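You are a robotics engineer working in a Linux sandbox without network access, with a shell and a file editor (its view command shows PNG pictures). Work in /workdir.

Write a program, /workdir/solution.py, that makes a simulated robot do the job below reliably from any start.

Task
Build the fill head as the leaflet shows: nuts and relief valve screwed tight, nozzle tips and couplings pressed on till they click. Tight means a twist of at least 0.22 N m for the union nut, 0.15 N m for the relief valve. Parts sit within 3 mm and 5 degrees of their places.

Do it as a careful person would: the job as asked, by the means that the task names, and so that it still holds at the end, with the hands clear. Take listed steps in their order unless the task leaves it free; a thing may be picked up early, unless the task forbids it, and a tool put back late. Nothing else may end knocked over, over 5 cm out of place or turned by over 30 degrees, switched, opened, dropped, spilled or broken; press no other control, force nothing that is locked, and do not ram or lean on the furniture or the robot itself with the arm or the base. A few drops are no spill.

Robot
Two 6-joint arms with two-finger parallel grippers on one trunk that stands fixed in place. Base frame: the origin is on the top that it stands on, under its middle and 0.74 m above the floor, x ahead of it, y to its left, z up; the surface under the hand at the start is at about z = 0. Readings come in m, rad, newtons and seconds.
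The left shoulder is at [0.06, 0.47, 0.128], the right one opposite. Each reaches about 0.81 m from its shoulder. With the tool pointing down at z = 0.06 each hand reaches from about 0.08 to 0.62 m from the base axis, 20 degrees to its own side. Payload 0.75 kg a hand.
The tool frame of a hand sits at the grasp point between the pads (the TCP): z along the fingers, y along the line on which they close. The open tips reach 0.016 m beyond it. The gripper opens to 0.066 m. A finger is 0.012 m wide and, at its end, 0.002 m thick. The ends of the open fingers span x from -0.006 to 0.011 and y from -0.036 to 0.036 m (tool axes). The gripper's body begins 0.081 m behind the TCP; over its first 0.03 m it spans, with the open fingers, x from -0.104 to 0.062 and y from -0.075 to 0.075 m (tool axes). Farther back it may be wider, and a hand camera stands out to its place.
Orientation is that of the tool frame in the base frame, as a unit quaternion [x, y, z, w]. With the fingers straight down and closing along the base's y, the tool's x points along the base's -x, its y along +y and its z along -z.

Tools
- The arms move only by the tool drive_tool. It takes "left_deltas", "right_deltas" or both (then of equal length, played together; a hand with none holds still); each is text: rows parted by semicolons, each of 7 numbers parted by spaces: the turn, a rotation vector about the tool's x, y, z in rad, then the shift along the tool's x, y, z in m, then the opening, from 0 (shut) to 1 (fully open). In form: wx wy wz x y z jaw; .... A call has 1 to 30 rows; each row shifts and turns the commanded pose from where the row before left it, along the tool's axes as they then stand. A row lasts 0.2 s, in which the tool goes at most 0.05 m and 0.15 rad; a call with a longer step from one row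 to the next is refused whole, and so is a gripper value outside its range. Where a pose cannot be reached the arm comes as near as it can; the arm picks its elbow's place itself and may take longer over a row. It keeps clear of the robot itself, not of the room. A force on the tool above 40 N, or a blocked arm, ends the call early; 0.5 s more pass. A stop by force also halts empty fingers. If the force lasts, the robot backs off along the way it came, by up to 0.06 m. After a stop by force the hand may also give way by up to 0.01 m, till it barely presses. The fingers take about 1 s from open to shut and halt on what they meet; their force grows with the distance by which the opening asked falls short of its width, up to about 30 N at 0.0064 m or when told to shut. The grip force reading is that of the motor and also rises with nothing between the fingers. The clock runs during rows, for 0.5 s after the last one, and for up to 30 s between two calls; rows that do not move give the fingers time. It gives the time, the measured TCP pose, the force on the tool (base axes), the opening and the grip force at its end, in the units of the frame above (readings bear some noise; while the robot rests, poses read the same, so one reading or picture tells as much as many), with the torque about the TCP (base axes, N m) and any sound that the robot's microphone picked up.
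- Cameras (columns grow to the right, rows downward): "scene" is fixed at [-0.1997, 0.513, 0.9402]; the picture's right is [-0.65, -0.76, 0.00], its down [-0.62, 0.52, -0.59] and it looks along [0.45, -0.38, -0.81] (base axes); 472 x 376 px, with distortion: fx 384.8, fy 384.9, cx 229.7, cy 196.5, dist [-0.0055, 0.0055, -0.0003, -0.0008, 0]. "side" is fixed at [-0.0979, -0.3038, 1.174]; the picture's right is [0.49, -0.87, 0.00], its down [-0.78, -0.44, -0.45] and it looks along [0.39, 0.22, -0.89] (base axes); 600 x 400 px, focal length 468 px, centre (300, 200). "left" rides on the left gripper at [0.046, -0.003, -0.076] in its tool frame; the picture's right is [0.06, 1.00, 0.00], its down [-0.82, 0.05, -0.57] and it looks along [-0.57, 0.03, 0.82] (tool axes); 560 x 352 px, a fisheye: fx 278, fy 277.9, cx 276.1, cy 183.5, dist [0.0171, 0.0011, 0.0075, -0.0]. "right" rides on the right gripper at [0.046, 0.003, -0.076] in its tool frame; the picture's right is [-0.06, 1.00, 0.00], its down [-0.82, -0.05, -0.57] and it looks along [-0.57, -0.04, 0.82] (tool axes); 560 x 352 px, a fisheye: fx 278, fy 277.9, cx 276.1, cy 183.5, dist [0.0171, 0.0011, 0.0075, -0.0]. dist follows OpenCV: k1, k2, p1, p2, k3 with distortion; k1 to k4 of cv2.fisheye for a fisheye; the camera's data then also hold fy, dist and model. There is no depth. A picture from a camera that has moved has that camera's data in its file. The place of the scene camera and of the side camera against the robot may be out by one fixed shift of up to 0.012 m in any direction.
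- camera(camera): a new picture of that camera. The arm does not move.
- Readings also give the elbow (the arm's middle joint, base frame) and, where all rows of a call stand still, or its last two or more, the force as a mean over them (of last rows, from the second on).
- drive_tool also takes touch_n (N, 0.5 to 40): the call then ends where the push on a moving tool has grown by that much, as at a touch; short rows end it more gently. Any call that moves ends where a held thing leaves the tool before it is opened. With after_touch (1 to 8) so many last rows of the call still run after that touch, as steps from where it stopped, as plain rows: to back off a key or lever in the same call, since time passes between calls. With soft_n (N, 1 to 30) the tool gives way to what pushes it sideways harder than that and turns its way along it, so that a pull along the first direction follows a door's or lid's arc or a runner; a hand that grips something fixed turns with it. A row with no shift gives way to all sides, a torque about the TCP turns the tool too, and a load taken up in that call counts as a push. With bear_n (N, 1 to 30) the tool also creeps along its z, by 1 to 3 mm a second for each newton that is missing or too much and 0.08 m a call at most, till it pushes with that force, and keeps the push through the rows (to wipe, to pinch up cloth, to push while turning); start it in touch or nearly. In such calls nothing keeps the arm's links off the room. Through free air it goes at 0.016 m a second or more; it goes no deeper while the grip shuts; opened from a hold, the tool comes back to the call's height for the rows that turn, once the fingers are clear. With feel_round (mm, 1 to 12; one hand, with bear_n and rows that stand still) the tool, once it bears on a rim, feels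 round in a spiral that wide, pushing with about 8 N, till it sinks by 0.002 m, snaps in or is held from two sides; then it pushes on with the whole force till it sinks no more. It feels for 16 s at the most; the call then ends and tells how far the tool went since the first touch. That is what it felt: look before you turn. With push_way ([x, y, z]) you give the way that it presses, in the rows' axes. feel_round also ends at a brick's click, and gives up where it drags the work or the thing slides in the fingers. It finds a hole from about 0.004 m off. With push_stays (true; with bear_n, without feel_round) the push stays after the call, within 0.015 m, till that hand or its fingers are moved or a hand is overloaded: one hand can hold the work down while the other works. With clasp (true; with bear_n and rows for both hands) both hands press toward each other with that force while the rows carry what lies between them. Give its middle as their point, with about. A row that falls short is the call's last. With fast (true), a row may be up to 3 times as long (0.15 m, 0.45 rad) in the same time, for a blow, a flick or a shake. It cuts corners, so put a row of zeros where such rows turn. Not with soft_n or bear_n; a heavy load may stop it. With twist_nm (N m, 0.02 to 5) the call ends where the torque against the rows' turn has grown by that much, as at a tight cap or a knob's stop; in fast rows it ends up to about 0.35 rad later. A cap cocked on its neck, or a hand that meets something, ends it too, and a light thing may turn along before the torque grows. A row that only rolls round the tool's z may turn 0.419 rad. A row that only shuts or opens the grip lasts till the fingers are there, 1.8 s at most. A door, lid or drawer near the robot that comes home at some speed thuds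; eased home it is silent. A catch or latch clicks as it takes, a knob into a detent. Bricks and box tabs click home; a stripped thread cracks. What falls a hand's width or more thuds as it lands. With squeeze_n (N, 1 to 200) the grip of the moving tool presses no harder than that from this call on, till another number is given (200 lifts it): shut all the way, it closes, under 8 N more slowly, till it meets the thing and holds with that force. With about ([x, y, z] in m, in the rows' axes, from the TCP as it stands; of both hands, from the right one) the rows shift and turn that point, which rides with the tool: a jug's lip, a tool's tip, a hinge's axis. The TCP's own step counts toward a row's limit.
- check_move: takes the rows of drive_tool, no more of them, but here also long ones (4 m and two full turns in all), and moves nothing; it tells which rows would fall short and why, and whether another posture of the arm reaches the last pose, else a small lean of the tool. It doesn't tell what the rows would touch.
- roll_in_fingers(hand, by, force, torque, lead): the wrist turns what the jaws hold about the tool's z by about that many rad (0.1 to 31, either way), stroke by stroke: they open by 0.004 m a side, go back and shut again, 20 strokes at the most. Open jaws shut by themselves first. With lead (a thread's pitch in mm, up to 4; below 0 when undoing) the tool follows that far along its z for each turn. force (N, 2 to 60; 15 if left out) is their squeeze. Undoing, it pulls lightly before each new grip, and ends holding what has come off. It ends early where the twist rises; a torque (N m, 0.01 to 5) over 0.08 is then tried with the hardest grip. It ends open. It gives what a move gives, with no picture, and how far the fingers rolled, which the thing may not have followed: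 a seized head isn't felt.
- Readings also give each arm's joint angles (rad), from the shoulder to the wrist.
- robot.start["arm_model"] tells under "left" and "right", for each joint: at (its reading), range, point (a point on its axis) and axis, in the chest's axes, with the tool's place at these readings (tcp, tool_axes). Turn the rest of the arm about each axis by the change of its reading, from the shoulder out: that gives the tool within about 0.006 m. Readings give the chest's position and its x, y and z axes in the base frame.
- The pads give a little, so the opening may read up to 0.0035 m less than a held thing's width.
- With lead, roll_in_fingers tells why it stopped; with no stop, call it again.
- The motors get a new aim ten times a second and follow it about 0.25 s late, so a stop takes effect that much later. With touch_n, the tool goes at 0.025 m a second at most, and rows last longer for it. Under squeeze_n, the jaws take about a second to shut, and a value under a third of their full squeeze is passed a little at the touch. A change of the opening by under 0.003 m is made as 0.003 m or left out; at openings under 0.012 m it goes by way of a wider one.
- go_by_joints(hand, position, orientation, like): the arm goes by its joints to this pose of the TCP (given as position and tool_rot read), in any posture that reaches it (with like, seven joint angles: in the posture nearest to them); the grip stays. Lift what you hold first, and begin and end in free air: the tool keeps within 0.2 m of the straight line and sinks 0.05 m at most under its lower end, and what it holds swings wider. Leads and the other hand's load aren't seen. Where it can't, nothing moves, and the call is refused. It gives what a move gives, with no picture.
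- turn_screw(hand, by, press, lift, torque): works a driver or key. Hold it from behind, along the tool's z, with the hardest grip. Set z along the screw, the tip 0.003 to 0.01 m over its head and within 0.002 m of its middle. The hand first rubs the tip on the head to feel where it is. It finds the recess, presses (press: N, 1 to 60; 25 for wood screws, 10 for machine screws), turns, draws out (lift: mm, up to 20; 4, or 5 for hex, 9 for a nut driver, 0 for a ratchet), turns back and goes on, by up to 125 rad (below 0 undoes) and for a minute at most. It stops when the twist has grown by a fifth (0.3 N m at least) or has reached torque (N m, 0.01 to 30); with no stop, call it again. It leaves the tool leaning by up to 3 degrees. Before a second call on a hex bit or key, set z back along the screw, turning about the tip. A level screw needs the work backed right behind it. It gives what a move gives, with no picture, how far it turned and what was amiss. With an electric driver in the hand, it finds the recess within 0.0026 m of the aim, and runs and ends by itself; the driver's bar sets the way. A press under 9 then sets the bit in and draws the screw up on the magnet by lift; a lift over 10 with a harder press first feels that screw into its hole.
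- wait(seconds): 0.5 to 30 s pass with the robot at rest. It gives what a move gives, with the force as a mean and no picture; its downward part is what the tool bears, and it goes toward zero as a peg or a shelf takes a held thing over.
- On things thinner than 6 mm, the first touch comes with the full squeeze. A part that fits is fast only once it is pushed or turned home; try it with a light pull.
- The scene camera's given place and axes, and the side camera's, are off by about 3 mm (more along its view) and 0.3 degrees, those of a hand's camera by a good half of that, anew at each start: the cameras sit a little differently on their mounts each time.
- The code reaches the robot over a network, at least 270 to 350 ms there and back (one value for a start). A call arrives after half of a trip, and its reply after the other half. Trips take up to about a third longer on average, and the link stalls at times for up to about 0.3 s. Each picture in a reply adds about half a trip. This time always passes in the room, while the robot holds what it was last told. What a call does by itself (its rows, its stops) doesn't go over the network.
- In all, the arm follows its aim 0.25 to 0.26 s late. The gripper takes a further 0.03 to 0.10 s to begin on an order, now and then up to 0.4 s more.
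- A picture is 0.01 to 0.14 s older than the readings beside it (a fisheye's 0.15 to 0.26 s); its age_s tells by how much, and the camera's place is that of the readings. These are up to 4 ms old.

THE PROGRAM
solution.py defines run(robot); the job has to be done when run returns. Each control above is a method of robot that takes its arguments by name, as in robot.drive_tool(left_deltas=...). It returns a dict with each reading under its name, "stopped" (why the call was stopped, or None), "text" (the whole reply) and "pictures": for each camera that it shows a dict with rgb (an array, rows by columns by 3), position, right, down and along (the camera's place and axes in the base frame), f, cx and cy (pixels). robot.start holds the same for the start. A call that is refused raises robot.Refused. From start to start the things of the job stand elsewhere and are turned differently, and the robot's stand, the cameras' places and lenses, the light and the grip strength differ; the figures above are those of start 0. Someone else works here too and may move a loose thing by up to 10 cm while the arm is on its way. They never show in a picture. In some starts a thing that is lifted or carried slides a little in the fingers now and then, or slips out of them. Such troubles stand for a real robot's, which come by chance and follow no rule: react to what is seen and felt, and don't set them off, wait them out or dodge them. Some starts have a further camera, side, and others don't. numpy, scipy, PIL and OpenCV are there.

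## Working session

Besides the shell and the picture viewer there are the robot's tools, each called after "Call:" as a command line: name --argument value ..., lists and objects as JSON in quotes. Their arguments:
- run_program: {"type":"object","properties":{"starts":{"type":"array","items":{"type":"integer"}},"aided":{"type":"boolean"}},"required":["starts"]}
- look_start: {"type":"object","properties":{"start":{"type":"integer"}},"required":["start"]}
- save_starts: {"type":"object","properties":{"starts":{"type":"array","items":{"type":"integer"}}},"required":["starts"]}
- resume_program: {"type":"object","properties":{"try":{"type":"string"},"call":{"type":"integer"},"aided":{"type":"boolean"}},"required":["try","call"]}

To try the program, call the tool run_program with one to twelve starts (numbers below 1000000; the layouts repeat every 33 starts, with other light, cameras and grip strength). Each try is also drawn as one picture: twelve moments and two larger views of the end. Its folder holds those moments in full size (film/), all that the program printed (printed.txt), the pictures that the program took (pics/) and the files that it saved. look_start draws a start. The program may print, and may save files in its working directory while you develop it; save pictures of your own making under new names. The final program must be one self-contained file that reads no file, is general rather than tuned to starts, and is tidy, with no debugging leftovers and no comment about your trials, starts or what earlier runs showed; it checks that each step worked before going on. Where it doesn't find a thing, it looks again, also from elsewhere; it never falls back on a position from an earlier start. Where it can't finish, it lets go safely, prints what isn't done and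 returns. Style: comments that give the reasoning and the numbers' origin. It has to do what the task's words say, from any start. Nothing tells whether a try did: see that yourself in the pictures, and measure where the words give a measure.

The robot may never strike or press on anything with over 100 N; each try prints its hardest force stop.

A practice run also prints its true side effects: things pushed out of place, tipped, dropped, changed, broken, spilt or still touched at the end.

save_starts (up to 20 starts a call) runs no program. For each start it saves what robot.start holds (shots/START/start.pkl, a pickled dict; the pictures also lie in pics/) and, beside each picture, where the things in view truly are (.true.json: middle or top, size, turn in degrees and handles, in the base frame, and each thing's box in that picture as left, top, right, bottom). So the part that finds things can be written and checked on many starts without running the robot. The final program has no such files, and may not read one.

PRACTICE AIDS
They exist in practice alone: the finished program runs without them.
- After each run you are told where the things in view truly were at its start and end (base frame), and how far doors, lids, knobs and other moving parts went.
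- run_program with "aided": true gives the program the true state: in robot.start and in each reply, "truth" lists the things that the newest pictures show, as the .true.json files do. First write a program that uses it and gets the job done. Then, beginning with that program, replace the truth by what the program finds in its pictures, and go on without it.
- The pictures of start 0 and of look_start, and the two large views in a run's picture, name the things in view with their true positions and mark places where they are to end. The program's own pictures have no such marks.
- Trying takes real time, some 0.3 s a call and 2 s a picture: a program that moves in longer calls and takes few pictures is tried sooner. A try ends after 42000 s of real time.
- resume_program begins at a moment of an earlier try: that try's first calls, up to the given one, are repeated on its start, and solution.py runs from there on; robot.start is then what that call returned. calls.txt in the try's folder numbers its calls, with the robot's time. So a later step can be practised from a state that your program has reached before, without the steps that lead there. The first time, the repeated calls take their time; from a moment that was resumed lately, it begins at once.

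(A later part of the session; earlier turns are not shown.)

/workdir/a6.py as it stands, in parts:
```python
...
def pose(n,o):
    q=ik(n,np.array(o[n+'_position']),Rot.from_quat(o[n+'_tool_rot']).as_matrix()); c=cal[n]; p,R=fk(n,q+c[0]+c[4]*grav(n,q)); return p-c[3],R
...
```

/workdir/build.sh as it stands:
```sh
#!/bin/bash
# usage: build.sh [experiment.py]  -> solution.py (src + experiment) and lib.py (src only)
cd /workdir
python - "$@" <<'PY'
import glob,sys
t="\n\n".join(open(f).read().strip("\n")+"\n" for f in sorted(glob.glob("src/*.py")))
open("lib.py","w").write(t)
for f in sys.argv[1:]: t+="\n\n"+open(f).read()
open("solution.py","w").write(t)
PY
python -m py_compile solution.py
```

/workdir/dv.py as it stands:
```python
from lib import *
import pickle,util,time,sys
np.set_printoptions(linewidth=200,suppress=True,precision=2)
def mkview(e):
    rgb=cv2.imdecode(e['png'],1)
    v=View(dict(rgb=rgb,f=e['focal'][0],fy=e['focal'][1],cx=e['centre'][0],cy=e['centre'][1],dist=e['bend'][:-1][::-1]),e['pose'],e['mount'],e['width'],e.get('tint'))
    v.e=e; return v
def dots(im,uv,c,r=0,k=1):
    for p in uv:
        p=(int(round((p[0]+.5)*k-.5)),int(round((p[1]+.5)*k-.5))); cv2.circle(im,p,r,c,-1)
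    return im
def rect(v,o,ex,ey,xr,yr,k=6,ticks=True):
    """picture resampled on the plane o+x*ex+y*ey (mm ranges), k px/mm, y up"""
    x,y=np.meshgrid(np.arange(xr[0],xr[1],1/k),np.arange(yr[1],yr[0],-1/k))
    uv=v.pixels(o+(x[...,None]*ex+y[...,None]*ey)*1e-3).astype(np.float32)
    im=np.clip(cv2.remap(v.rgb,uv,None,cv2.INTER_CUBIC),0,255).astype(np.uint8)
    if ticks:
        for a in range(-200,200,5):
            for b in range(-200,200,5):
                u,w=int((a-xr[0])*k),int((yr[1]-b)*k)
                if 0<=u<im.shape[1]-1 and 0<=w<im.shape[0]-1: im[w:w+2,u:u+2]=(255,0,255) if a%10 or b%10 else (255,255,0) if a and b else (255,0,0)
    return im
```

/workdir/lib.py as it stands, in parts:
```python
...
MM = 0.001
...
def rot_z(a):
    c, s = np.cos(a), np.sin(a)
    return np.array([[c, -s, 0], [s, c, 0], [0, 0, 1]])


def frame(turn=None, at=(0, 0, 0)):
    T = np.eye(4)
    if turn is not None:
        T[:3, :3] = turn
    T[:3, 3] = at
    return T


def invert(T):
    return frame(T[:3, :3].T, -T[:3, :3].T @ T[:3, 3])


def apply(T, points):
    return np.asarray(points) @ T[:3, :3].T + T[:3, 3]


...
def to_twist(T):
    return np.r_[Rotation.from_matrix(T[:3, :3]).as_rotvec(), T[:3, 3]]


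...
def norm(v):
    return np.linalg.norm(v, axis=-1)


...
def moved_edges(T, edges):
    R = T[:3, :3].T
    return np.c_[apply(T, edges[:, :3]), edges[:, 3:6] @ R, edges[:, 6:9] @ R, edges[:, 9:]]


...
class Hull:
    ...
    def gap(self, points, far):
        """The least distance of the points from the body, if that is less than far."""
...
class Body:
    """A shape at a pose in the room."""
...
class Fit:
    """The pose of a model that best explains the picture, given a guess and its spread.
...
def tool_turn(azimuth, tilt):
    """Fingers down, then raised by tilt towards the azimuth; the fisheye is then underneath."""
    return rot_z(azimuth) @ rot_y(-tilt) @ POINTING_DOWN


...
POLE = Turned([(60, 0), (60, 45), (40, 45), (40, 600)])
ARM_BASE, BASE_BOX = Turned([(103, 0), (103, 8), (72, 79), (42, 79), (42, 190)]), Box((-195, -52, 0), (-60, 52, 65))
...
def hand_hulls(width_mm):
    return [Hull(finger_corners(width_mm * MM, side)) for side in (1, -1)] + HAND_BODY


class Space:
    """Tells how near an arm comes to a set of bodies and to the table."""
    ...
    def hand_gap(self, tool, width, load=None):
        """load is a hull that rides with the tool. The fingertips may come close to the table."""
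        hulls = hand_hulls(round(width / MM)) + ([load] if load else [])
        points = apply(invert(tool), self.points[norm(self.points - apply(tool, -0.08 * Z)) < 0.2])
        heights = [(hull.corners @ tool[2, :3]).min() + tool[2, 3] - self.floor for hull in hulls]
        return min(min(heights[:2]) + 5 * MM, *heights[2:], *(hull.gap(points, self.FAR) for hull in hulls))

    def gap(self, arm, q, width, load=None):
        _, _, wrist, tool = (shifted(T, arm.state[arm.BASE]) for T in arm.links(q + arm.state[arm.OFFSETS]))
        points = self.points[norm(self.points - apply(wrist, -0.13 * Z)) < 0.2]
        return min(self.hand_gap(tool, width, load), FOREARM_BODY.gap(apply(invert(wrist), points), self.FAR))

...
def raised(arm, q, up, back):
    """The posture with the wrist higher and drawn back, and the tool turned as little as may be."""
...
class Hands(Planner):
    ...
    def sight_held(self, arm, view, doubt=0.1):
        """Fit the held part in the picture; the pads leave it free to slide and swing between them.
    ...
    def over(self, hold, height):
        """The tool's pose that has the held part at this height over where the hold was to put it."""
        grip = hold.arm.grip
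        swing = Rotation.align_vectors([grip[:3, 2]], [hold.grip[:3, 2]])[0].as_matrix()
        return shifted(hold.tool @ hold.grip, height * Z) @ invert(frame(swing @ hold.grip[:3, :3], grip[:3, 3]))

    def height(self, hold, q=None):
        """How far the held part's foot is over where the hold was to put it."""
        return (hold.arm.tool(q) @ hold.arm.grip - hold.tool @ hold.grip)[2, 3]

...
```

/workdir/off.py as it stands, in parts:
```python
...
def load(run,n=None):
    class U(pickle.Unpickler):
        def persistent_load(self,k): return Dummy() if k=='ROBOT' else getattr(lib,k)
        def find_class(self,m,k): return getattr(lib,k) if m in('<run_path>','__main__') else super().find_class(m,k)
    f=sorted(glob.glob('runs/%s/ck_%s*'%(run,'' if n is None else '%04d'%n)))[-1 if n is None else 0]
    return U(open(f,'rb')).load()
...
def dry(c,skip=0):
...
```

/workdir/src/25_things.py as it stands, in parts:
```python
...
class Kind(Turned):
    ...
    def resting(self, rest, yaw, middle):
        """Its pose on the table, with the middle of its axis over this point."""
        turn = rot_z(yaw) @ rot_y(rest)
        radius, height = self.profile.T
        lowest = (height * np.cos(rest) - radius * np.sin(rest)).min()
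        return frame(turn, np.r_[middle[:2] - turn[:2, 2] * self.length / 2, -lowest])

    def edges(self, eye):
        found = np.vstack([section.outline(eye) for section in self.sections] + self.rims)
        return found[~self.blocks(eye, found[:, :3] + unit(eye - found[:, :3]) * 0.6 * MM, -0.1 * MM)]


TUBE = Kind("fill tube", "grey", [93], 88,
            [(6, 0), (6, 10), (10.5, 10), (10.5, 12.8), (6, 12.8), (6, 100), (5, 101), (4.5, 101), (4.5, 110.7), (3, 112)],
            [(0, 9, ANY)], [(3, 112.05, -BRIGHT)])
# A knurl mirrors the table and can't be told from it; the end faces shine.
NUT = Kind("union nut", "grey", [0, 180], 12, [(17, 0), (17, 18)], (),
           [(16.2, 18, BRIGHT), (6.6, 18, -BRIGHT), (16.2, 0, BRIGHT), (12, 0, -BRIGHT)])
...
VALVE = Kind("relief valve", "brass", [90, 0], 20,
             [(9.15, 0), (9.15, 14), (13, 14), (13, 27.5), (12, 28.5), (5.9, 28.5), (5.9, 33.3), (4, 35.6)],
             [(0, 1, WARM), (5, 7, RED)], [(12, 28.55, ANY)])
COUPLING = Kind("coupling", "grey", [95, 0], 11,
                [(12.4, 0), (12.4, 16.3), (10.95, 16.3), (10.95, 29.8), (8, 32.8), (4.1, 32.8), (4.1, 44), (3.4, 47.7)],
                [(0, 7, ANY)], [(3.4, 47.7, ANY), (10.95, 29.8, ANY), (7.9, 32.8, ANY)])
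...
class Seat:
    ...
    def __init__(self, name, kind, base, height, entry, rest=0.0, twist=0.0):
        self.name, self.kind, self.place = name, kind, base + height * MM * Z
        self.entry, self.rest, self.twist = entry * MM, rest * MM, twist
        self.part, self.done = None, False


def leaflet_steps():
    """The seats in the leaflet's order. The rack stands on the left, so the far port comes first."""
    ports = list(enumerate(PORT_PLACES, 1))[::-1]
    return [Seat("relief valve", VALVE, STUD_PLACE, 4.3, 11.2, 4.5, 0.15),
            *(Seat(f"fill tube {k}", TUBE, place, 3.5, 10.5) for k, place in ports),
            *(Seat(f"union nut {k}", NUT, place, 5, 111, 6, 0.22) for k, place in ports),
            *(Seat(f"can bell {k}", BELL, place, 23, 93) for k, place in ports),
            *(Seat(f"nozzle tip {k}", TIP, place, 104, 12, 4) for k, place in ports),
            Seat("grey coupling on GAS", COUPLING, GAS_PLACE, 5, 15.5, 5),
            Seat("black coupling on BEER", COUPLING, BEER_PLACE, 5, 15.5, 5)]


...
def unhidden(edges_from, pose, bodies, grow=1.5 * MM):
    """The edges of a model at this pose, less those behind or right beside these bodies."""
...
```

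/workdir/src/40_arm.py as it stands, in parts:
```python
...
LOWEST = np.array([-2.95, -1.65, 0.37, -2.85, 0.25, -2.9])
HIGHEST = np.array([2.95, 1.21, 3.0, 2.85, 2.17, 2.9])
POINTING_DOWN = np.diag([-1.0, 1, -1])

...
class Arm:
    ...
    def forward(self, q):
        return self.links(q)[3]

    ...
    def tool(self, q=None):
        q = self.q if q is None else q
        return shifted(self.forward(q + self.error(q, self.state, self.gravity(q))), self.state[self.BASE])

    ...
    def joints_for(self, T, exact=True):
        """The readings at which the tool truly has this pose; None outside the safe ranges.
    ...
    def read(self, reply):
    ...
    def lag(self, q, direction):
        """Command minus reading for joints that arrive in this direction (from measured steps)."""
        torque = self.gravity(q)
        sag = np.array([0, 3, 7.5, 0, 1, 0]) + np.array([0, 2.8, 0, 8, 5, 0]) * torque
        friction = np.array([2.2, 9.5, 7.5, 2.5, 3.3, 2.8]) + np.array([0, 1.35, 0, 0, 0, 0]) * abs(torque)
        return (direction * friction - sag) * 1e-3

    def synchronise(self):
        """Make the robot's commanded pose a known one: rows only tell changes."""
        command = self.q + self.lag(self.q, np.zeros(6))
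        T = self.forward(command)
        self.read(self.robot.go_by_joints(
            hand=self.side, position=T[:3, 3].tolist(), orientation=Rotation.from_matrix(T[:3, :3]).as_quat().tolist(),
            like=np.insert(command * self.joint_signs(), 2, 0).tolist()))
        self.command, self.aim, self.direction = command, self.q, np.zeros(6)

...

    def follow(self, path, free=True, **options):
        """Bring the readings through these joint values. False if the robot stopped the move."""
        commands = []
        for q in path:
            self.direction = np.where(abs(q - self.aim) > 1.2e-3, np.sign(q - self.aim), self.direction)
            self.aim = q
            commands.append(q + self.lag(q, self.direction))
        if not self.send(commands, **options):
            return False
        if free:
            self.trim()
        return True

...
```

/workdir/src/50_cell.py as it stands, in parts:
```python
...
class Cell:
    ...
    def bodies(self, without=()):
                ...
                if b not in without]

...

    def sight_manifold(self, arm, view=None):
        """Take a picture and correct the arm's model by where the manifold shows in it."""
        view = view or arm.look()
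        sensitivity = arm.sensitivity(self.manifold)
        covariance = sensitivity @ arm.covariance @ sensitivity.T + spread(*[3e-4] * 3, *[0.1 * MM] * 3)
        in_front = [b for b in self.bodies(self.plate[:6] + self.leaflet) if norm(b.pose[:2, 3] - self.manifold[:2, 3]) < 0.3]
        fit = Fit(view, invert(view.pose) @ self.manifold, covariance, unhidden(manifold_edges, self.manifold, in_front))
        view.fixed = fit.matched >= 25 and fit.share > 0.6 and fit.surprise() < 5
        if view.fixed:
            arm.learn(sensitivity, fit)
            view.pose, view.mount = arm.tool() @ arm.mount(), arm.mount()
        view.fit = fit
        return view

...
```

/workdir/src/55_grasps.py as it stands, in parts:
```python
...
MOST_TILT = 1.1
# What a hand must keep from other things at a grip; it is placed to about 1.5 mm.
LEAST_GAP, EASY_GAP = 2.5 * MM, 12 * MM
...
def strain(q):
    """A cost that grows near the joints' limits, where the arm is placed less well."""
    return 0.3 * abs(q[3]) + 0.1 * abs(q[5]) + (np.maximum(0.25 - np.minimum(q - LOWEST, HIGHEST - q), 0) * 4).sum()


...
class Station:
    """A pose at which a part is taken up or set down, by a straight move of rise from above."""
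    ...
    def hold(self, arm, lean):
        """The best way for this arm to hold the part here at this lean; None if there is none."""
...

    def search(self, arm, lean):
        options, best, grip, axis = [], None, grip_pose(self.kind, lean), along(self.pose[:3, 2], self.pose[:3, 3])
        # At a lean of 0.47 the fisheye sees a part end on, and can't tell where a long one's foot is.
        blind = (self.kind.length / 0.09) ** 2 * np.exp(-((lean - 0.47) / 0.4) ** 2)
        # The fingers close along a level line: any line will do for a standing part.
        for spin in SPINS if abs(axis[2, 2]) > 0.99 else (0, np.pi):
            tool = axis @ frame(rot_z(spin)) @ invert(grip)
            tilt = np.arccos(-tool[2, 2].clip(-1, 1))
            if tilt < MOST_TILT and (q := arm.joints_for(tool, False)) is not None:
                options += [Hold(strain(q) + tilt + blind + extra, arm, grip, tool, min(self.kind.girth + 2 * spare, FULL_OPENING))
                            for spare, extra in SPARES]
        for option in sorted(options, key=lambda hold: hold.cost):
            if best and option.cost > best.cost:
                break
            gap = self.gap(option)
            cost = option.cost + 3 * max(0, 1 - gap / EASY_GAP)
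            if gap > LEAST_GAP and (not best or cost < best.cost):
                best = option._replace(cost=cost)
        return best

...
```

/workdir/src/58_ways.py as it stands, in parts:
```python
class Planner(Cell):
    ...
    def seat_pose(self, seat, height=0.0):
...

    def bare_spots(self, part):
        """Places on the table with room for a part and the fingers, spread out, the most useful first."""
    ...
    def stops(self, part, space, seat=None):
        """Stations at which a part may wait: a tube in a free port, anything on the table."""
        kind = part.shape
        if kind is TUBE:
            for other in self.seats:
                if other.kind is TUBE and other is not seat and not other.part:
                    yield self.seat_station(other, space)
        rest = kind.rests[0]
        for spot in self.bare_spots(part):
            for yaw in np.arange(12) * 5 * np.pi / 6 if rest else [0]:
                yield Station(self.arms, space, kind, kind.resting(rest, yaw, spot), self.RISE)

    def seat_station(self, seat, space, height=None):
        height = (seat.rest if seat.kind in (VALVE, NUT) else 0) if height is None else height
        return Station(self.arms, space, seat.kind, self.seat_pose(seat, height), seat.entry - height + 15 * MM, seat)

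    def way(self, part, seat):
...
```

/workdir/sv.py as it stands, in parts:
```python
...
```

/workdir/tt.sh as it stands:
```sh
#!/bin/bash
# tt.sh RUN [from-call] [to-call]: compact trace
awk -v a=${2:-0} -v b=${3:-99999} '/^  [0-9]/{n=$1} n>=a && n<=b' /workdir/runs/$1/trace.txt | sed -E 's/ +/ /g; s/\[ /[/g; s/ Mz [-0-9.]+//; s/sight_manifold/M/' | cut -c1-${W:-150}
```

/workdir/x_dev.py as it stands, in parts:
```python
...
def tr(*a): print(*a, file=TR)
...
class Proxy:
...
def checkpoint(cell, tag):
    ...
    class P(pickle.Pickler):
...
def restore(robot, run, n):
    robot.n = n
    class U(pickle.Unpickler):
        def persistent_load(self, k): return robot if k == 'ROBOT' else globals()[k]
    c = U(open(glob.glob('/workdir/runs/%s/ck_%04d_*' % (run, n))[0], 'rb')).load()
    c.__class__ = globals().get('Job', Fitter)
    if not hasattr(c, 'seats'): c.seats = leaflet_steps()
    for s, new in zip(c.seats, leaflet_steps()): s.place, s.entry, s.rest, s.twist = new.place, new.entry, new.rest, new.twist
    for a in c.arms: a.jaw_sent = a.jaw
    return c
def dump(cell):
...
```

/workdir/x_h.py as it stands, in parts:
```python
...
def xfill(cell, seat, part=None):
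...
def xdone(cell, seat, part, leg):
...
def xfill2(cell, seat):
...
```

Call:
resume_program --try "031_start0" --call 718

```text
start 0: the program ran to its end; ended at 1830 s after 139 calls; force stops 0; side effects: fh tip is still touched; picture: runs/033_start0/film.png
truly, at the start (base frame, m): fill tube middle [0.319, 0.345, 0.066], turned -92.0 degrees; can bell middle [0.364, -0.358, 0.015], turned 137.0 degrees; fill tube middle [0.318, 0.3, 0.066], turned -92.0 degrees; can bell middle [0.578, -0.431, 0.015], turned -54.0 degrees; fill tube middle [0.316, 0.256, 0.066], turned -92.0 degrees; can bell middle [0.346, -0.628, 0.015], turned -25.0 degrees; fill tube middle [0.314, 0.211, 0.066], turned -92.0 degrees; can bell middle [0.146, -0.215, 0.015], turned 42.0 degrees; union nut middle [0.078, 0.276, 0.009], turned -59.0 degrees; nozzle tip middle [0.31, -0.492, 0.009], turned -25.0 degrees; union nut middle [0.428, 0.018, 0.009], turned -163.0 degrees; nozzle tip middle [0.421, -0.251, 0.009], turned -155.0 degrees; union nut middle [0.587, 0.28, 0.009], turned 36.0 degrees; nozzle tip middle [0.25, -0.299, 0.009], turned -113.0 degrees; union nut middle [0.459, 0.182, 0.009], turned -136.0 degrees; nozzle tip middle [0.476, -0.373, 0.009], turned -123.0 degrees
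truly, at the end (base frame, m): fill tube middle [0.332, 0.025, 0.102], turned -121.0 degrees; can bell middle [0.332, -0.185, 0.081], turned 159.0 degrees; fill tube middle [0.332, -0.045, 0.102], turned -79.0 degrees; can bell middle [0.578, -0.431, 0.015], turned -54.0 degrees; fill tube middle [0.332, -0.115, 0.102], turned 117.0 degrees; can bell middle [0.346, -0.628, 0.015], turned -25.0 degrees; fill tube middle [0.332, -0.185, 0.102], turned 117.0 degrees; can bell middle [0.332, -0.116, 0.081], turned 21.0 degrees; union nut middle [0.332, -0.115, 0.057], turned -3.0 degrees; nozzle tip middle [0.31, -0.492, 0.009], turned -25.0 degrees; union nut middle [0.332, -0.185, 0.057], turned 131.0 degrees; nozzle tip middle [0.332, -0.185, 0.167], turned 135.0 degrees; union nut middle [0.587, 0.28, 0.009], turned 36.0 degrees; nozzle tip middle [0.25, -0.299, 0.009], turned -113.0 degrees; union nut middle [0.332, -0.045, 0.057], turned -10.0 degrees; nozzle tip middle [0.476, -0.373, 0.009], turned -123.0 degrees
Traceback (most recent call last):
  File "solution.py", line 1776, in run
    part, leg = xfill2(cell, seat); checkpoint(cell, 'tipheld'); xdone(cell, seat, part, leg); checkpoint(cell, 'tip')
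                ~~~~~~^^^^^^^^^^^^
  File "solution.py", line 1753, in xfill2
    try: return xfill(cell, seat)
                ~~~~~^^^^^^^^^^^^
  File "solution.py", line 1734, in xfill
    cell.insert(leg.give, leg.goal); tr('height %.1f' % (1e3 * cell.height(leg.give)))
    ~~~~~~~~~~~^^^^^^^^^^^^^^^^^^^^
  File "solution.py", line 1552, in insert
    raise Trouble("the " + seat.name + " doesn't go on")
<run_path>.Trouble: the nozzle tip 4 doesn't go on
```

```bash
cd /workdir; grep -E "GAUGE|TROUBLE|stopped|heard|LEG|height|check|SLID|found|loose|gauge" runs/033_start0/trace.txt | sed -E 's/ +/ /g' | cut -c1-190
```

```text
LEG can bell 4 1 right 0 0.0 0.0 q [0.8, 0.19, 1.76, 0.03, 1.17, 0.06]
 v0 sight_loose n162 sh0.99 q0.96 d [-1. 0.6 -1.6] ax [ 0.5 0.3 -0. ]
height 1.0
 v3 gauge n131 sh0.98 q0.91 d [-0.4 -0.2 -0.1] ax [-0.2 0.3 -0. ]
GAUGE can bell 4 [-0.4 -0.2 0.9] ax [-0.2 0.3]
=== checkpoint 745 bell
LEG can bell 3 1 right 0 0.0 0.0 q [0.91, 0.35, 1.52, 0.03, 1.25, -0.09]
 v4 sight_loose n158 sh0.98 q0.92 d [ 0.6 0.3 -0.2] ax [ 0. 0.2 -0. ]
height 0.8
 v7 gauge n132 sh0.96 q0.89 d [ 0.1 -0.8 -0.1] ax [-0.2 0.2 -0. ]
GAUGE can bell 3 [ 0.1 -0.8 0.7] ax [-0.2 0.2]
=== checkpoint 773 bell
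LEG nozzle tip 4 2 right 90 0.9 1.0 q [1.31, 0.59, 1.41, 0.03, 1.12, 0.31]
 v8 sight_loose n54 sh0.89 q0.85 d [0.1 0.2 1. ] ax [-0.1 0.3 0.1]
 v11 sight_loose n56 sh0.92 q0.79 d [-2.8 1.6 2.6] ax [ 0.6 -0.3 0.1]
LEG nozzle tip 4 1 left -62 1.5 2.4 q [-1.38, 0.94, 0.62, 0.98, 0.97, -1.2]
 v12 sight_loose n45 sh0.98 q0.93 d [ 1.7 -2.2 0.2] ax [-0.5 0.3 0.1]
 v18 held n20 q0.35/0.57 pad [-0.6 0. 0.4] lean 4.5 SLID
TROUBLE the nozzle tip 4 doesn't go on
```

```bash
cd /workdir; ./tt.sh 033_start0 798 860 | cut -c1-110; python sv.py 033_start0 "[12,13,14,15,18,20]" "(180,380,40,240,1.35)" held
```

```text
 798 1746s l [326 -182 193] off [2. 0.7 1.1] w16.7 g30 F [-4 21 -2] 
 799 1747s l [325 -182 180] off [1.8 0.8 -2.3] w16.7 g30 F [4 -24 1] 
 v14 M n0 sh0.00 q0.00 d [0. 0. 0.] ax [0. 0. 0.]
 v14 held n30 q0.52/0.60 
 801 1750s l [322 -183 181] off [-1.3 -0.7 -0.8] w16.7 g30 F [2 -9 -2] 
 802 1751s l [323 -183 183] off [-0.8 -0.6 0.7] w16.7 g30 F [3 -24 2] 
 803 1753s l [323 -183 184] off [-0.4 -0.6 1.9] w16.7 g30 F [4 -24 2] 
 804 1755s l [324 -182 180] off [0.4 0.6 -2. ] w16.7 g30 F [4 -24 1] 
 v15 M n0 sh0.00 q0.00 d [0. 0. 0.] ax [0. 0. 0.]
 v15 held n30 q0.55/0.62 
 806 1757s l [322 -184 181] off [-1.2 -1.2 -1.3] w16.7 g30 F [4 -25 1] 
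 807 1759s l [324 -182 183] off [0.3 0.2 1.3] w16.7 g30 F [0 -4 -3] 
 808 1760s l [323 -183 182] off [-0.5 -0.2 -0.3] w16.7 g29 F [3 -21 0] 
 809 1762s l [325 -182 181] off [1.1 0.4 -0.8] w16.7 g30 F [4 -24 0] 
 810 1764s l [325 -182 177] off [1.4 0.9 2.7] w16.7 g30 F [4 -24 2] 
 811 1765s l [325 -182 176] off [1.3 1.1 7.5] w16.7 g30 F [4 -24 2] 
 812 1766s l [324 -182 185] off [0.6 1.1 3.2] w16.7 g30 F [-3 22 -3] 
 v16 M n0 sh0.00 q0.00 d [0. 0. 0.] ax [0. 0. 0.]
 v16 held n31 q0.58/0.60 
 814 1769s l [322 -183 179] off [-1.3 -0.7 -2.6] w16.7 g30 F [3 -17 0] 
 815 1770s l [324 -182 182] off [0.4 0.3 0. ] w16.7 g30 F [4 -24 1] 
 816 1772s l [323 -183 187] off [-0.1 -0.2 5.2] w16.7 g30 F [2 -15 0] 
 817 1774s l [324 -183 178] off [0.7 -0.1 -4.5] w16.7 g30 F [4 -24 1] 
 818 1775s l [324 -183 176] off [0.4 0.1 5.6] w16.7 g30 F [3 -22 3] 
 819 1776s l [324 -183 176] off [0.4 0.1 7.5] w16.7 g30 F [3 -21 2] 
 820 1778s l [324 -183 184] off [0.8 0.6 1.9] w16.7 g30 F [-4 21 -2] 
 v17 M n0 sh0.00 q0.00 d [0. 0. 0.] ax [0. 0. 0.]
 v17 held n26 q0.47/0.61 
 822 1780s l [321 -184 185] off [-1.7 -0.1 2.7] w16.7 g30 F [2 -9 -2] 
 823 1782s l [323 -185 179] off [-0.6 -0.7 -3.3] w16.7 g30 F [4 -25 1] 
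 824 1784s l [323 -184 182] off [0. -0.1 -0.4] w16.7 g30 F [2 -14 -2] 
 825 1785s l [324 -183 176] off [1.1 0.5 2.4] w16.7 g30 F [4 -24 1] 
 826 1786s l [324 -183 175] off [1.2 0.9 6.5] w16.7 g30 F [2 -20 3] 
 827 1788s l [324 -183 176] off [1.1 1. 7.6] w16.7 g30 F [2 -11 1] 
 828 1789s l [325 -182 181] off [-0. 0.5 -0.9] w16.7 g30 F [2 -3 -4] 
 v18 M n0 sh0.00 q0.00 d [0. 0. 0.] ax [0. 0. 0.]
 v18 held n20 q0.35/0.57 pad [-0.6 0. 0.4] lean 4.5 SLID
 830 1792s l [323 -182 182] off [-1. -0.8 0.6] w16.7 g30 F [0 -5 4] 
 831 1793s l [324 -181 179] off [0.4 0.1 -2.3] w16.7 g30 F [0 -2 3] 
 832 1795s l [323 -182 181] off [-0.7 -0.1 0.2] w16.7 g30 F [-1 3 1] 
 833 1797s l [324 -182 184] off [0.6 -0.2 3.1] w16.7 g30 F [0 1 3] 
 834 1798s l [324 -181 176] off [0.6 0.8 -0.3] w16.7 g30 F [1 -6 4] 
 835 1800s l [323 -182 173] off [-0.7 -0.5 4.2] w16.7 g30 F [-1 -2 6] 
 836 1801s l [323 -182 173] off [-0.7 -0.5 7.4] w16.7 g30 F [-2 -5 8] 
 837 1803s l [322 -181 177] off [0.6 0.5 -4.4] w16.7 g30 F [1 1 -6] 
 v19 M n0 sh0.00 q0.00 d [0. 0. 0.] ax [0. 0. 0.]
 v19 held n30 q0.49/0.52 
 839 1805s l [321 -181 184] off [-0.2 -0.1 3.1] w16.7 g30 F [0 3 2] 
 840 1807s l [321 -181 183] off [-0.5 0.1 2. ] w16.7 g30 F [0 0 3] 
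 841 1808s l [322 -181 177] off [0.1 0.6 -3.9] w16.7 g30 F [1 -7 3] 
 842 1810s l [321 -181 183] off [-0.3 0.3 1.8] w16.7 g30 F [0 6 1] 
 843 1812s l [321 -181 178] off [-0.3 0.1 2.9] w16.7 g30 F [1 -5 3] 
 844 1813s l [322 -181 176] off [0.6 0.3 4.9] w16.7 g31 F [2 -4 4] 
 845 1814s l [322 -181 175] off [0.9 0.2 6.3] w16.7 g30 F [1 -7 5] 
 846 1816s l [322 -181 174] off [0.9 0.2 6.9] w16.7 g30 F [1 -6 7] 
 847 1817s l [322 -183 183] off [-0.3 0.4 1.8] w16.7 g30 F [-4 21 -3] 
 v20 M n0 sh0.00 q0.00 d [0. 0. 0.] ax [0. 0. 0.]
 v20 held n25 q0.41/0.55 
 849 1819s l [323 -183 181] off [0.3 0.2 -0.6] w16.7 g30 F [1 -4 4] 
 850 1821s l [323 -183 176] off [0. -0. 3.2] w16.7 g30 F [0 -10 9] 
 851 1822s l [322 -183 176] off [-0.1 -0.1 7.4] w16.7 g30 F [-2 -5 10] 
 852 1824s l [325 -181 184] off [1.2 -0.3 3.2] w16.7 g30 F [4 -22 0] 
 v21 M n0 sh0.00 q0.00 d [0. 0. 0.] ax [0. 0. 0.]
 v21 held n32 q0.53/0.61 
 854 1826s l [324 -181 180] off [0.2 0.3 -0.9] w16.7 g30 F [-1 3 2] 
 855 1828s l [324 -181 176] off [0.7 0.2 3.3] w16.7 g30 F [-1 -5 6] 
 856 1829s l [323 -182 173] off [-0.8 -0.4 4.7] w16.7 g30 F [-1 -6 8] 
 857 1830s l [323 -182 173] off [-0.8 -0.4 7.2] w16.7 g30 F [-2 -5 8] 
TROUBLE the nozzle tip 4 doesn't go on
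```

View /workdir/v/m.png

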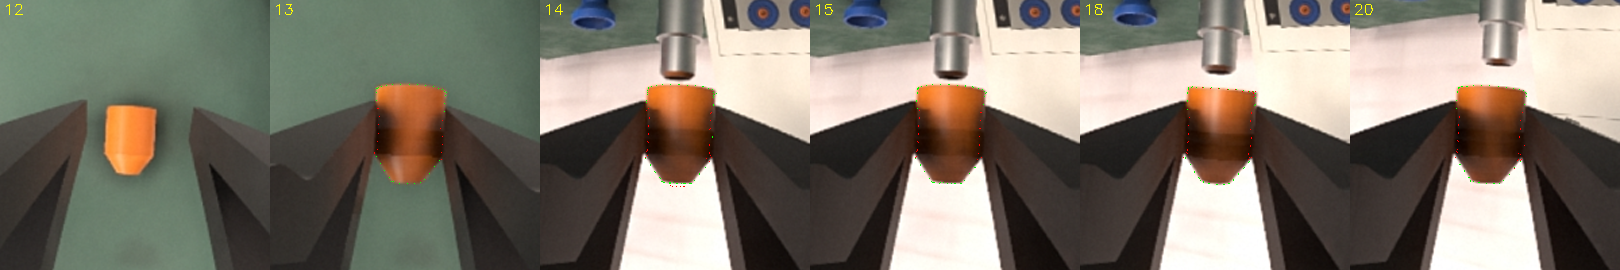

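```bash
cd /workdir; python - <<'E'
p='src/55_grasps.py'; t=open(p).read()
t=t.replace('''    """A cost that grows near the joints' limits, where the arm is placed less well."""
    return 0.3 * abs(q[3]) + 0.1 * abs(q[5]) + (np.maximum(0.25 - np.minimum(q - LOWEST, HIGHEST - q), 0) * 4).sum()
''','''    """A cost that grows near the joints' limits and the stretched elbow, where the arm is placed less well."""
    cramped = np.maximum(0.3 - np.minimum(q - LOWEST, HIGHEST - q), 0).sum()
    return 0.3 * abs(q[3]) + 0.1 * abs(q[5]) + 4 * cramped + 2.5 * max(1.1 - q[2], 0)
''')
t=t.replace('''        options, best, grip, axis = [], None''','''        if self.seat and self.seat.pressed and abs(lean) > MOST_PRESSING_LEAN:
            return None
        options, best, grip, axis = [], None''')
t=t.replace('''# What a hand must keep''','''# A push at a greater lean bends the wrist too much to stay straight.
MOST_PRESSING_LEAN = 0.5
# What a hand must keep''')
open(p,'w').write(t)
p='src/58_ways.py'; t=open(p).read()
t=t.replace('''        rest = kind.rests[0]
        for spot in self.bare_spots(part):
            for yaw in np.arange(12) * 5 * np.pi / 6 if rest else [0]:
                yield Station(self.arms, space, kind, kind.resting(rest, yaw, spot), self.RISE)
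''','''        for spot, rest in product(self.bare_spots(part), kind.rests[:2]):
            for yaw in np.arange(12) * 5 * np.pi / 6 if rest else [0]:
                yield Station(self.arms, space, kind, kind.resting(rest, yaw, spot), self.RISE)
''')
t=t.replace('''        height = (seat.rest if seat.kind in (VALVE, NUT) else 0) if height is None else height
        return Station(self.arms, space, seat.kind, self.seat_pose(seat, height), seat.entry - height + 15 * MM, seat)
''','''        height = 0 if seat.pressed else seat.rest
        return Station(self.arms, space, seat.kind, self.seat_pose(seat, height), seat.entry - height + 15 * MM, seat)
''').replace("def seat_station(self, seat, space, height=None)","def seat_station(self, seat, space)")
open(p,'w').write(t)
p='src/25_things.py'; t=open(p).read()
t=t.replace("        self.part, self.done = None, False\n","        self.pressed = bool(rest and not twist)\n        self.part, self.done = None, False\n")
t=t.replace("TIP, place, 104, 12, 4)","TIP, place, 104, 11.5, 8)").replace("BELL, place, 23, 93)","BELL, place, 23, 92.5)")
t=t.replace('"grey", [0, 180], 12','"grey", [0, 90, 180], 12')
open(p,'w').write(t)
p='x_dev.py'; t=open(p).read()
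t=t.replace("s.place, s.entry, s.rest, s.twist = new.place, new.entry, new.rest, new.twist","s.__dict__.update({k: v for k, v in new.__dict__.items() if k not in ('part', 'done')})")
open(p,'w').write(t)
p='src/50_cell.py'; t=open(p).read()
t=t.replace('''        in_front = [b for b in self.bodies(self.plate[:6] + self.leaflet) if norm(b.pose[:2, 3] - self.manifold[:2, 3]) < 0.3]
        fit = Fit(view, invert(view.pose) @ self.manifold, covariance, unhidden(manifold_edges, self.manifold, in_front))
''','''        fit = Fit(view, invert(view.pose) @ self.manifold, covariance, self.landmarks(arm))
''')
t=t.replace('''    def sight_manifold(self, arm, view=None):
''','''    def landmarks(self, arm):
        """The edges of the manifold and of the tubes that stand in it, as far as nothing hides them."""
        if arm.held:
            arm.held.pose = arm.tool() @ arm.grip
        near = [b for b in self.bodies(self.plate[:6] + self.leaflet) if norm(b.pose[:2, 3] - self.manifold[:2, 3]) < 0.3]
        sources = [unhidden(manifold_edges, self.manifold, near)]
        for seat in self.seats:
            if seat.kind is TUBE and seat.part:
                sources.append(unhidden(lambda eye, at=seat.place: moved_edges(frame(at=at), TUBE.edges(eye - at)[::2]),
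                                        self.manifold, [body for body in near if body is not seat.part] + self.plate[:1]))
        return lambda eye: np.vstack([source(eye) for source in sources])

    def sight_manifold(self, arm, view=None):
''')
open(p,'w').write(t)
p='src/40_arm.py'; t=open(p).read()
t=t.replace('''    def synchronise(self):
''','''    def yielding(self, q, point):
        """How far (rad) the joints give when this point of the tool presses down with one newton."""
        heights = [apply(self.forward(q + 1e-5 * e), point)[2] for e in np.eye(6)]
        return (apply(self.forward(q), point)[2] - heights) / 1e-5 / STIFFNESS

    def synchronise(self):
''')
t=t.replace("POINTING_DOWN = ","# N m / rad, from the readings of force against the joints' deflections.\nSTIFFNESS = np.array([43, 265, 227, 10.4, 37, 10.4])\nPOINTING_DOWN = ")
t=t.replace('''    def follow(self, path, free=True, **options):
        """Bring the readings through these joint values. False if the robot stopped the move."""''','''    def follow(self, path, free=True, load=0, **options):
        """Bring the readings through these joint values; load is what the joints will give by.

        False if the robot stopped the move.
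        """''').replace("commands.append(q + self.lag(q, self.direction))","commands.append(q + self.lag(q, self.direction) + load)")
open(p,'w').write(t)
E
cat > x_e.py <<'E'
def xpress(cell, seat, hold, top=42):
    arm = hold.arm
    for F in range(3, top, 3):
        h = cell.height(hold); q = arm.joints_for(cell.over(hold, h - 1 * MM))
        arm.follow([q], free=False, load=F * arm.yielding(q, arm.grip[:3, 3]))
        T = arm.tool() @ arm.grip
        tr('  >> F', F, 'h %.1f' % (cell.height(hold) * 1e3), 'foot', (T - cell.seat_pose(seat))[:3, 3] * 1e3, 'ax', np.degrees(T[:2, 2]), arm.force)
        if 'click' in arm.reply['text'] or arm.reply['stopped']: break
    arm.follow([arm.joints_for(cell.over(hold, cell.height(hold)))], free=False); cell.sight_held(arm, cell.sight_manifold(arm))
def run(robot):
    robot = Proxy(robot); cell = restore(robot, '033_start0', 773); L, R = cell.arms; M = cell.manifold; P = cell.parts; S = cell.seats
    try:
        for seat in S[13:15]:
            part, leg = xfill2(cell, seat); checkpoint(cell, 'tipheld'); xpress(cell, seat, leg.give); xdone(cell, seat, part, leg); checkpoint(cell, 'tip')
        for seat, pick in ((S[17], max), (S[18], min)):
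            part, leg = xfill(cell, seat, pick([p for p in cell.parts if p.shape is COUPLING and p.state == 'loose'], key=lambda p: p.shade))
            checkpoint(cell, 'cheld'); xpress(cell, seat, leg.give); xdone(cell, seat, part, leg); checkpoint(cell, 'coupling')
    except Exception: traceback.print_exc()
    finally: dump(cell)
E
./build.sh x_dev.py x_h.py x_e.py; cat > t10.py <<'E'
from off import *
c=load('033_start0',773); c.__class__=Fitter
for s, new in zip(c.seats, leaflet_steps()): s.__dict__.update({k: v for k, v in new.__dict__.items() if k not in ('part', 'done')})
dry(c,11)
E
python t10.py
```

```text
can bell 2 r0(0.0+0.0) | others [1, 1] 1.7s
can bell 1 r-12(0.2+0.3) | others [1] 0.7s
nozzle tip 4 r-52(2.2+2.5)@0.10,-0.10 > r0(0.7+1.0) | others [2, 2, 3, 2] 26.3s
nozzle tip 3 r37(3.1+1.9)@0.14,-0.16 > r0(0.7+1.0) | others [2, 3, 2] 23.5s
nozzle tip 2 r-52(4.2+2.5)@0.10,-0.10 > r0(0.7+1.3) | others [2, 3] 23.5s
nozzle tip 1 r90(0.9+1.1)@0.19,0.01 > r-52(2.6+2.5)@0.10,-0.10 > l-12(1.1+1.2) | others [3] 19.1s
grey coupling on GAS r-76(2.8+0.7)@0.16,-0.02 > l37(4.3+2.1)@0.18,-0.16 > r0(0.5+2.0) | others [3] 13.1s
black coupling on BEER r-52(2.4+2.3)@0.18,-0.16 > r0(0.5+2.0) | others [2] 7.6s
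```

Call:
resume_program --try "033_start0" --call 773

```text
start 0: the program ran to its end; ended at 2586 s after 379 calls; force stops 0; side effects: none; picture: runs/034_start0/film.png
truly, at the start (base frame, m): fill tube middle [0.319, 0.345, 0.066], turned -92.0 degrees; can bell middle [0.364, -0.358, 0.015], turned 137.0 degrees; fill tube middle [0.318, 0.3, 0.066], turned -92.0 degrees; can bell middle [0.578, -0.431, 0.015], turned -54.0 degrees; fill tube middle [0.316, 0.256, 0.066], turned -92.0 degrees; can bell middle [0.346, -0.628, 0.015], turned -25.0 degrees; fill tube middle [0.314, 0.211, 0.066], turned -92.0 degrees; can bell middle [0.146, -0.215, 0.015], turned 42.0 degrees; union nut middle [0.078, 0.276, 0.009], turned -59.0 degrees; nozzle tip middle [0.31, -0.492, 0.009], turned -25.0 degrees; union nut middle [0.428, 0.018, 0.009], turned -163.0 degrees; nozzle tip middle [0.421, -0.251, 0.009], turned -155.0 degrees; union nut middle [0.587, 0.28, 0.009], turned 36.0 degrees; nozzle tip middle [0.25, -0.299, 0.009], turned -113.0 degrees; union nut middle [0.459, 0.182, 0.009], turned -136.0 degrees; nozzle tip middle [0.476, -0.373, 0.009], turned -123.0 degrees
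truly, at the end (base frame, m): fill tube middle [0.332, 0.025, 0.102], turned -121.0 degrees; can bell middle [0.332, -0.185, 0.081], turned 159.0 degrees; fill tube middle [0.332, -0.045, 0.102], turned -79.0 degrees; can bell middle [0.578, -0.431, 0.015], turned -54.0 degrees; fill tube middle [0.332, -0.115, 0.102], turned 117.0 degrees; can bell middle [0.346, -0.628, 0.015], turned -25.0 degrees; fill tube middle [0.332, -0.185, 0.102], turned 117.0 degrees; can bell middle [0.332, -0.116, 0.081], turned 21.0 degrees; union nut middle [0.332, -0.115, 0.057], turned -3.0 degrees; nozzle tip middle [0.31, -0.492, 0.009], turned -25.0 degrees; union nut middle [0.332, -0.185, 0.057], turned 131.0 degrees; nozzle tip middle [0.332, -0.185, 0.16], turned -22.0 degrees; union nut middle [0.587, 0.28, 0.009], turned 36.0 degrees; nozzle tip middle [0.25, -0.299, 0.009], turned -113.0 degrees; union nut middle [0.332, -0.045, 0.057], turned -10.0 degrees; nozzle tip middle [0.476, -0.373, 0.009], turned -123.0 degrees
Traceback (most recent call last):
  File "solution.py", line 1809, in run
    part, leg = xfill2(cell, seat); checkpoint(cell, 'tipheld'); xpress(cell, seat, leg.give); xdone(cell, seat, part, leg); checkpoint(cell, 'tip')
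    ^^^^^^^^^
TypeError: cannot unpack non-iterable NoneType object
```

```bash
cd /workdir; grep -E "GAUGE|TROUBLE|stopped|heard|LEG|height|check|SLID|found|>>" runs/034_start0/trace.txt | sed -E 's/ +/ /g' | cut -c1-190
```

```text
LEG nozzle tip 4 3 right 90 0.9 1.1 q [1.31, 0.59, 1.42, 0.03, 1.12, 0.83]
LEG nozzle tip 4 2 right -52 2.4 2.5 q [1.19, 0.71, 1.48, 0.54, 1.7, -2.57]
 v6 held n23 q0.36/0.54 pad [-0.4 0. 1.3] lean 3.0 SLID
LEG nozzle tip 4 1 right 0 0.7 1.0 q [0.8, 0.13, 1.61, 0.03, 1.38, 0.06]
height 6.7
=== checkpoint 823 tipheld
 >> F 3 h 6.6 foot [0.2 0.3 6.6] ax [-0.1 -0.3] [-5.8 -4.1 1.9]
 >> F 6 h 6.6 foot [0.1 0.3 6.6] ax [-0.1 -0.2] [-3.8 -1.6 5.4]
 >> F 9 h 6.5 foot [0.1 0.3 6.5] ax [-0.1 -0.2] [-1.3 -0.6 8.8]
 >> F 12 h 6.2 foot [0.1 0.3 6.2] ax [-0.2 0. ] [-0.7 0.3 12.4]
 >> F 15 h 5.5 foot [0.1 0.4 5.5] ax [-0.2 0. ] [-1. 1.6 15. ]
 829 1811s r [ 333 -186 168] off [-0.1 0.5 -3.4] w16.3 g30 F [ 6 10 23] Mz 0.02 heard: snap
 >> F 18 h 1.2 foot [-0.1 0.4 1.2] ax [0.1 0.4] [ 5.7 9.7 23.4]
 >> F 21 h -1.7 foot [-0.5 -0. -1.7] ax [-0.2 0.2] [ 7.6 10.3 28.9]
 >> F 24 h -2.5 foot [-0.5 -0.5 -2.5] ax [-0.3 0.3] [ 5.9 11. 35.2]
 >> F 27 h -5.7 foot [-1.3 -0.9 -5.7] ax [-0.2 0.4] [ 5.9 9.9 28.1]
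 >> F 30 h -11.4 foot [ -2.7 -2.4 -11.4] ax [-0.1 0.5] [ 4. 8.6 29.2]
 >> F 33 h -23.5 foot [ -5. -5. -23.5] ax [0.9 1.9] [ 2.1 8.5 29.5]
 >> F 36 h -36.8 foot [ -6.8 -7. -36.8] ax [1.3 2.3] [ 1.8 6.7 30.2]
 >> F 39 h -50.2 foot [ -9.2 -9.1 -50.2] ax [1.6 2.8] [-3.6 1.9 31.4]
TROUBLE the nozzle tip 4 isn't seen on its seat
=== checkpoint 841 tip
LEG nozzle tip 3 2 right -52 4.2 2.5 q [1.19, 0.71, 1.48, 0.55, 1.7, -2.57]
TROUBLE the fingers didn't close on the nozzle tip
 found coupling [ 155.1 -377. 11.5]
 found nozzle tip [ 248.8 -302.1 9. ]
 found nozzle tip [ 309. -496.1 8.8]
 found can bell [ 343.6 -631.3 14.6]
 found coupling [ 422.8 -166.9 11.5]
 found nozzle tip [ 474.9 -374.9 9.2]
 found can bell [ 576.1 -434.1 14.5]
 found union nut [587.4 277.1 9.5]
LEG nozzle tip 3 2 right 37 5.0 1.9 q [1.31, 0.54, 1.66, 0.03, 1.56, 0.05]
TROUBLE the nozzle tip is not where it was
 found coupling [ 155.3 -377.2 11.6]
 found nozzle tip [ 249. -301.9 9. ]
 found nozzle tip [ 309.7 -496. 8.8]
 found can bell [ 344.2 -631.5 14.8]
 found coupling [ 422.6 -167.1 12. ]
 found nozzle tip [ 475.3 -374.9 9.2]
 found can bell [ 576.5 -433.9 14.6]
 found union nut [587.7 277.3 9.3]
LEG nozzle tip 3 2 right 37 5.0 1.9 q [1.31, 0.54, 1.66, 0.03, 1.56, 0.05]
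TROUBLE the nozzle tip is not where it was
 found coupling [ 154.7 -376.8 11.5]
 found nozzle tip [ 248.8 -301.8 8.9]
 found nozzle tip [ 309.7 -495.6 8.7]
 found can bell [ 344. -631.2 14.8]
 found coupling [ 422.4 -167.2 11.9]
 found nozzle tip [ 475.1 -374.9 9.2]
 found can bell [ 576.2 -434.1 14.6]
 found union nut [586.6 277.9 9.3]
LEG nozzle tip 3 2 right 37 5.1 1.9 q [1.31, 0.54, 1.66, 0.03, 1.56, 0.05]
TROUBLE the nozzle tip is not where it was
 found coupling [ 155. -376.6 11.6]
 found nozzle tip [ 248.9 -301.5 8.9]
 found nozzle tip [ 309.3 -495.6 8.8]
 found can bell [ 344.2 -631.3 14.8]
 found coupling [ 422.5 -167.2 12. ]
 found nozzle tip [ 475.2 -374.7 9.2]
 found can bell [ 576.9 -433.8 14.7]
 found union nut [587.3 277.3 9.2]
```

```bash
cd /workdir; grep -B9 -A0 "TROUBLE the fingers" runs/034_start0/trace.txt | sed -E 's/ +/ /g' | cut -c1-150;  grep -B3 -A0 "not where" runs/034_start0/trace.txt | sed -E 's/ +/ /g' | cut -c1-150 | head -5; I=$(grep "sight_loose" runs/034_start0/trace.txt | sed -E 's/ *v([0-9]+).*/\1/' | tail -4 | head -2 | tr '\n' ','); python sv.py 034_start0 "[5,6,7,$I]" "(120,440,0,260,1)" loose
```

```text
 v14 sight_manifold n0 sh0.00 q0.00 d [0. 0. 0.] ax [0. 0. 0.]
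 v14 sight_loose n58 sh0.91 q0.82 d [-1.1 -0.1 1. ] ax [ 0.5 -0.2 -0.1]
 844 1840s r [ 247 -305 68] off [ 2.2 3.8 49. ] w27.4 g0 F [0 0 4] Mz 0.14 right hand out of reach, approached as far as the arm can: row 1 (row 1: th
 845 1842s r [ 248 -305 69] off [ 3.1 3.6 49.6] w27.4 g0 F [ 2 -2 4] Mz 0.12 
 846 1844s r [ 248 -305 69] off [ 2.5 3.8 50.3] w27.4 g0 F [1 0 4] Mz 0.06 
 847 1845s r [ 247 -305 69] off [ 2.4 3.6 50.3] w27.4 g0 F [1 0 5] Mz 0.16 
 848 1847s r [ 248 -305 70] off [ 3.3 3.6 50.6] w27.4 g0 F [0 0 3] Mz 0.13 
 849 1848s r [ 248 -305 67] off [ 2.8 3.4 51.9] w27.4 g0 F [1 0 3] Mz 0.10 
 850 1850s r [ 248 -305 66] off [ 2.5 3.2 51.5] w0.0 g21 F [1 0 2] Mz -0.04 
TROUBLE the fingers didn't close on the nozzle tip
 925 2036s r [ 251 -303 111] off [ 4.2 3.1 53.4] w28.1 g0 F [ 6 -1 0] Mz 0.21 
 v51 sight_manifold n193 sh0.75 q0.68 d [-2.3 -0.7 -3.2] ax [ 0.1 0.3 -0. ]
 v51 sight_loose n0 sh0.00 q0.00 d [0. 0. 0.] ax [0. 0. 0.]
TROUBLE the nozzle tip is not where it was
--
```

View /workdir/v/m.png

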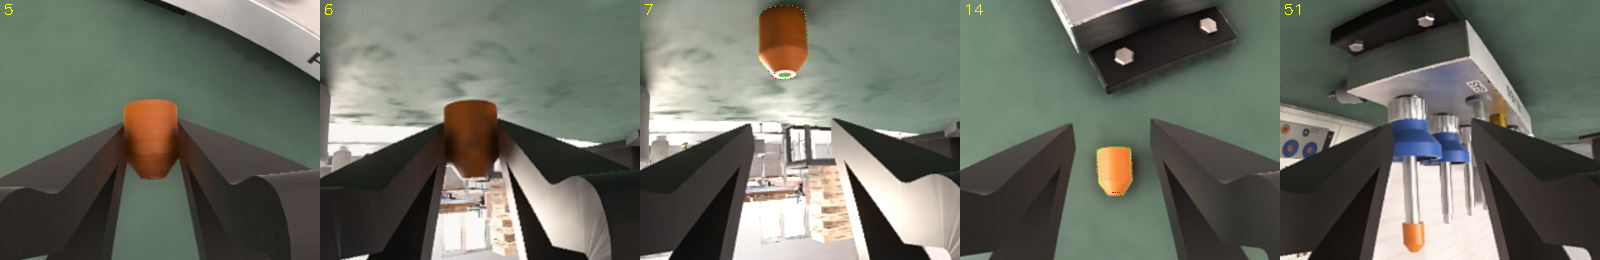

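```bash
cd /workdir; grep -E "^  (84[1-4]|92[3-5]) " runs/034_start0/trace.txt | sed -E 's/ +/ /g' | cut -c1-600; grep -c "out of reach" runs/0*/trace.txt | grep -v ":0"
```

```text
 841 1827s r [ 330 -191 143] off [-0.5 -0.8 0.5] w27.4 g0 F [-1 0 -5] Mz 0.00 
 842 1839s r [ 248 -304 70] off [ 1.8 4. 14.9] w27.4 g0 F [1 1 3] Mz 0.16 right hand out of reach, approached as far as the arm can: row 29 (row 29: the arm would meet the robot's body; short by 0.015 m and 0.017 rad)
 844 1840s r [ 247 -305 68] off [ 2.2 3.8 49. ] w27.4 g0 F [0 0 4] Mz 0.14 right hand out of reach, approached as far as the arm can: row 1 (row 1: the arm would meet the robot's body; short by 0.009 m and 0.0 rad)
 924 2018s r [ 301 -601 316] off [ 1.2 -1.5 46.1] w66.1 g0 F [-6 4 -7] Mz 0.01 
 925 2036s r [ 251 -303 111] off [ 4.2 3.1 53.4] w28.1 g0 F [ 6 -1 0] Mz 0.21 
runs/034_start0/trace.txt:2
```

```bash
cd /workdir
cat > x_e.py <<'E'
def run(robot):
    robot = Proxy(robot); cell = restore(robot, '033_start0', 773); L, R = cell.arms; arm = R
    rng = np.random.default_rng(1); out = []
    base = Space([Body(shape, frame(at=(R.shoulder + R.state[R.BASE]) * [1, 1, 0])) for shape in (ARM_BASE, BASE_BOX)]); base.FAR = 0.08; base.floor = -1
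    pole = Space([Body(POLE, frame())]); pole.FAR = 0.08; pole.floor = -1; table = Space([Body(POLE, frame(at=(5, 5, 0)))])
    n = [0, 0]
    while min(n) < 110:
        k = int(n[1] < n[0]); c = (R.shoulder * [1, 1, 0], np.zeros(3))[k]
        at = c + rot_z(rng.uniform(-2, 2)) @ X * rng.uniform(0.08, 0.3) + rng.uniform(0.015, 0.06) * Z
        T = frame(tool_turn(rng.uniform(-4, 4), rng.uniform(-0.75, 1.0)), at); q = arm.joints_for(T, False)
        if q is None or table.hand_gap(T, 0.04) < 0.003: continue
        g = [s.gap(arm, q, 0.04) for s in (base, pole)]
        if not 0.002 < g[k] < 0.05 or g[1 - k] < 0.06: continue
        n[k] += 1
        up = raised(arm, q, 0.15, 0); Q = list(np.linspace(arm.command, up, 16)) + list(np.linspace(up, q, 8)[1:]); P = [arm.forward(x) for x in Q]
        text = ';'.join(' '.join('%.6f' % v for v in (*to_twist(invert(a) @ b), 0.6)) for a, b in zip(P, P[1:]))
        try: r = robot.check_move(right_deltas=text)['text']
        except robot.Refused as e: r = 'REFUSED ' + str(e)
        pts = apply(invert(T), (base, pole)[k].points)
        out.append((k, g[k], q, T, [h.gap(pts, 0.08) for h in hand_hulls(40)], r))
    pickle.dump(out, open('probe.pkl', 'wb'))
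E
./build.sh x_dev.py x_h.py x_e.py
```

```text
(no output)
```

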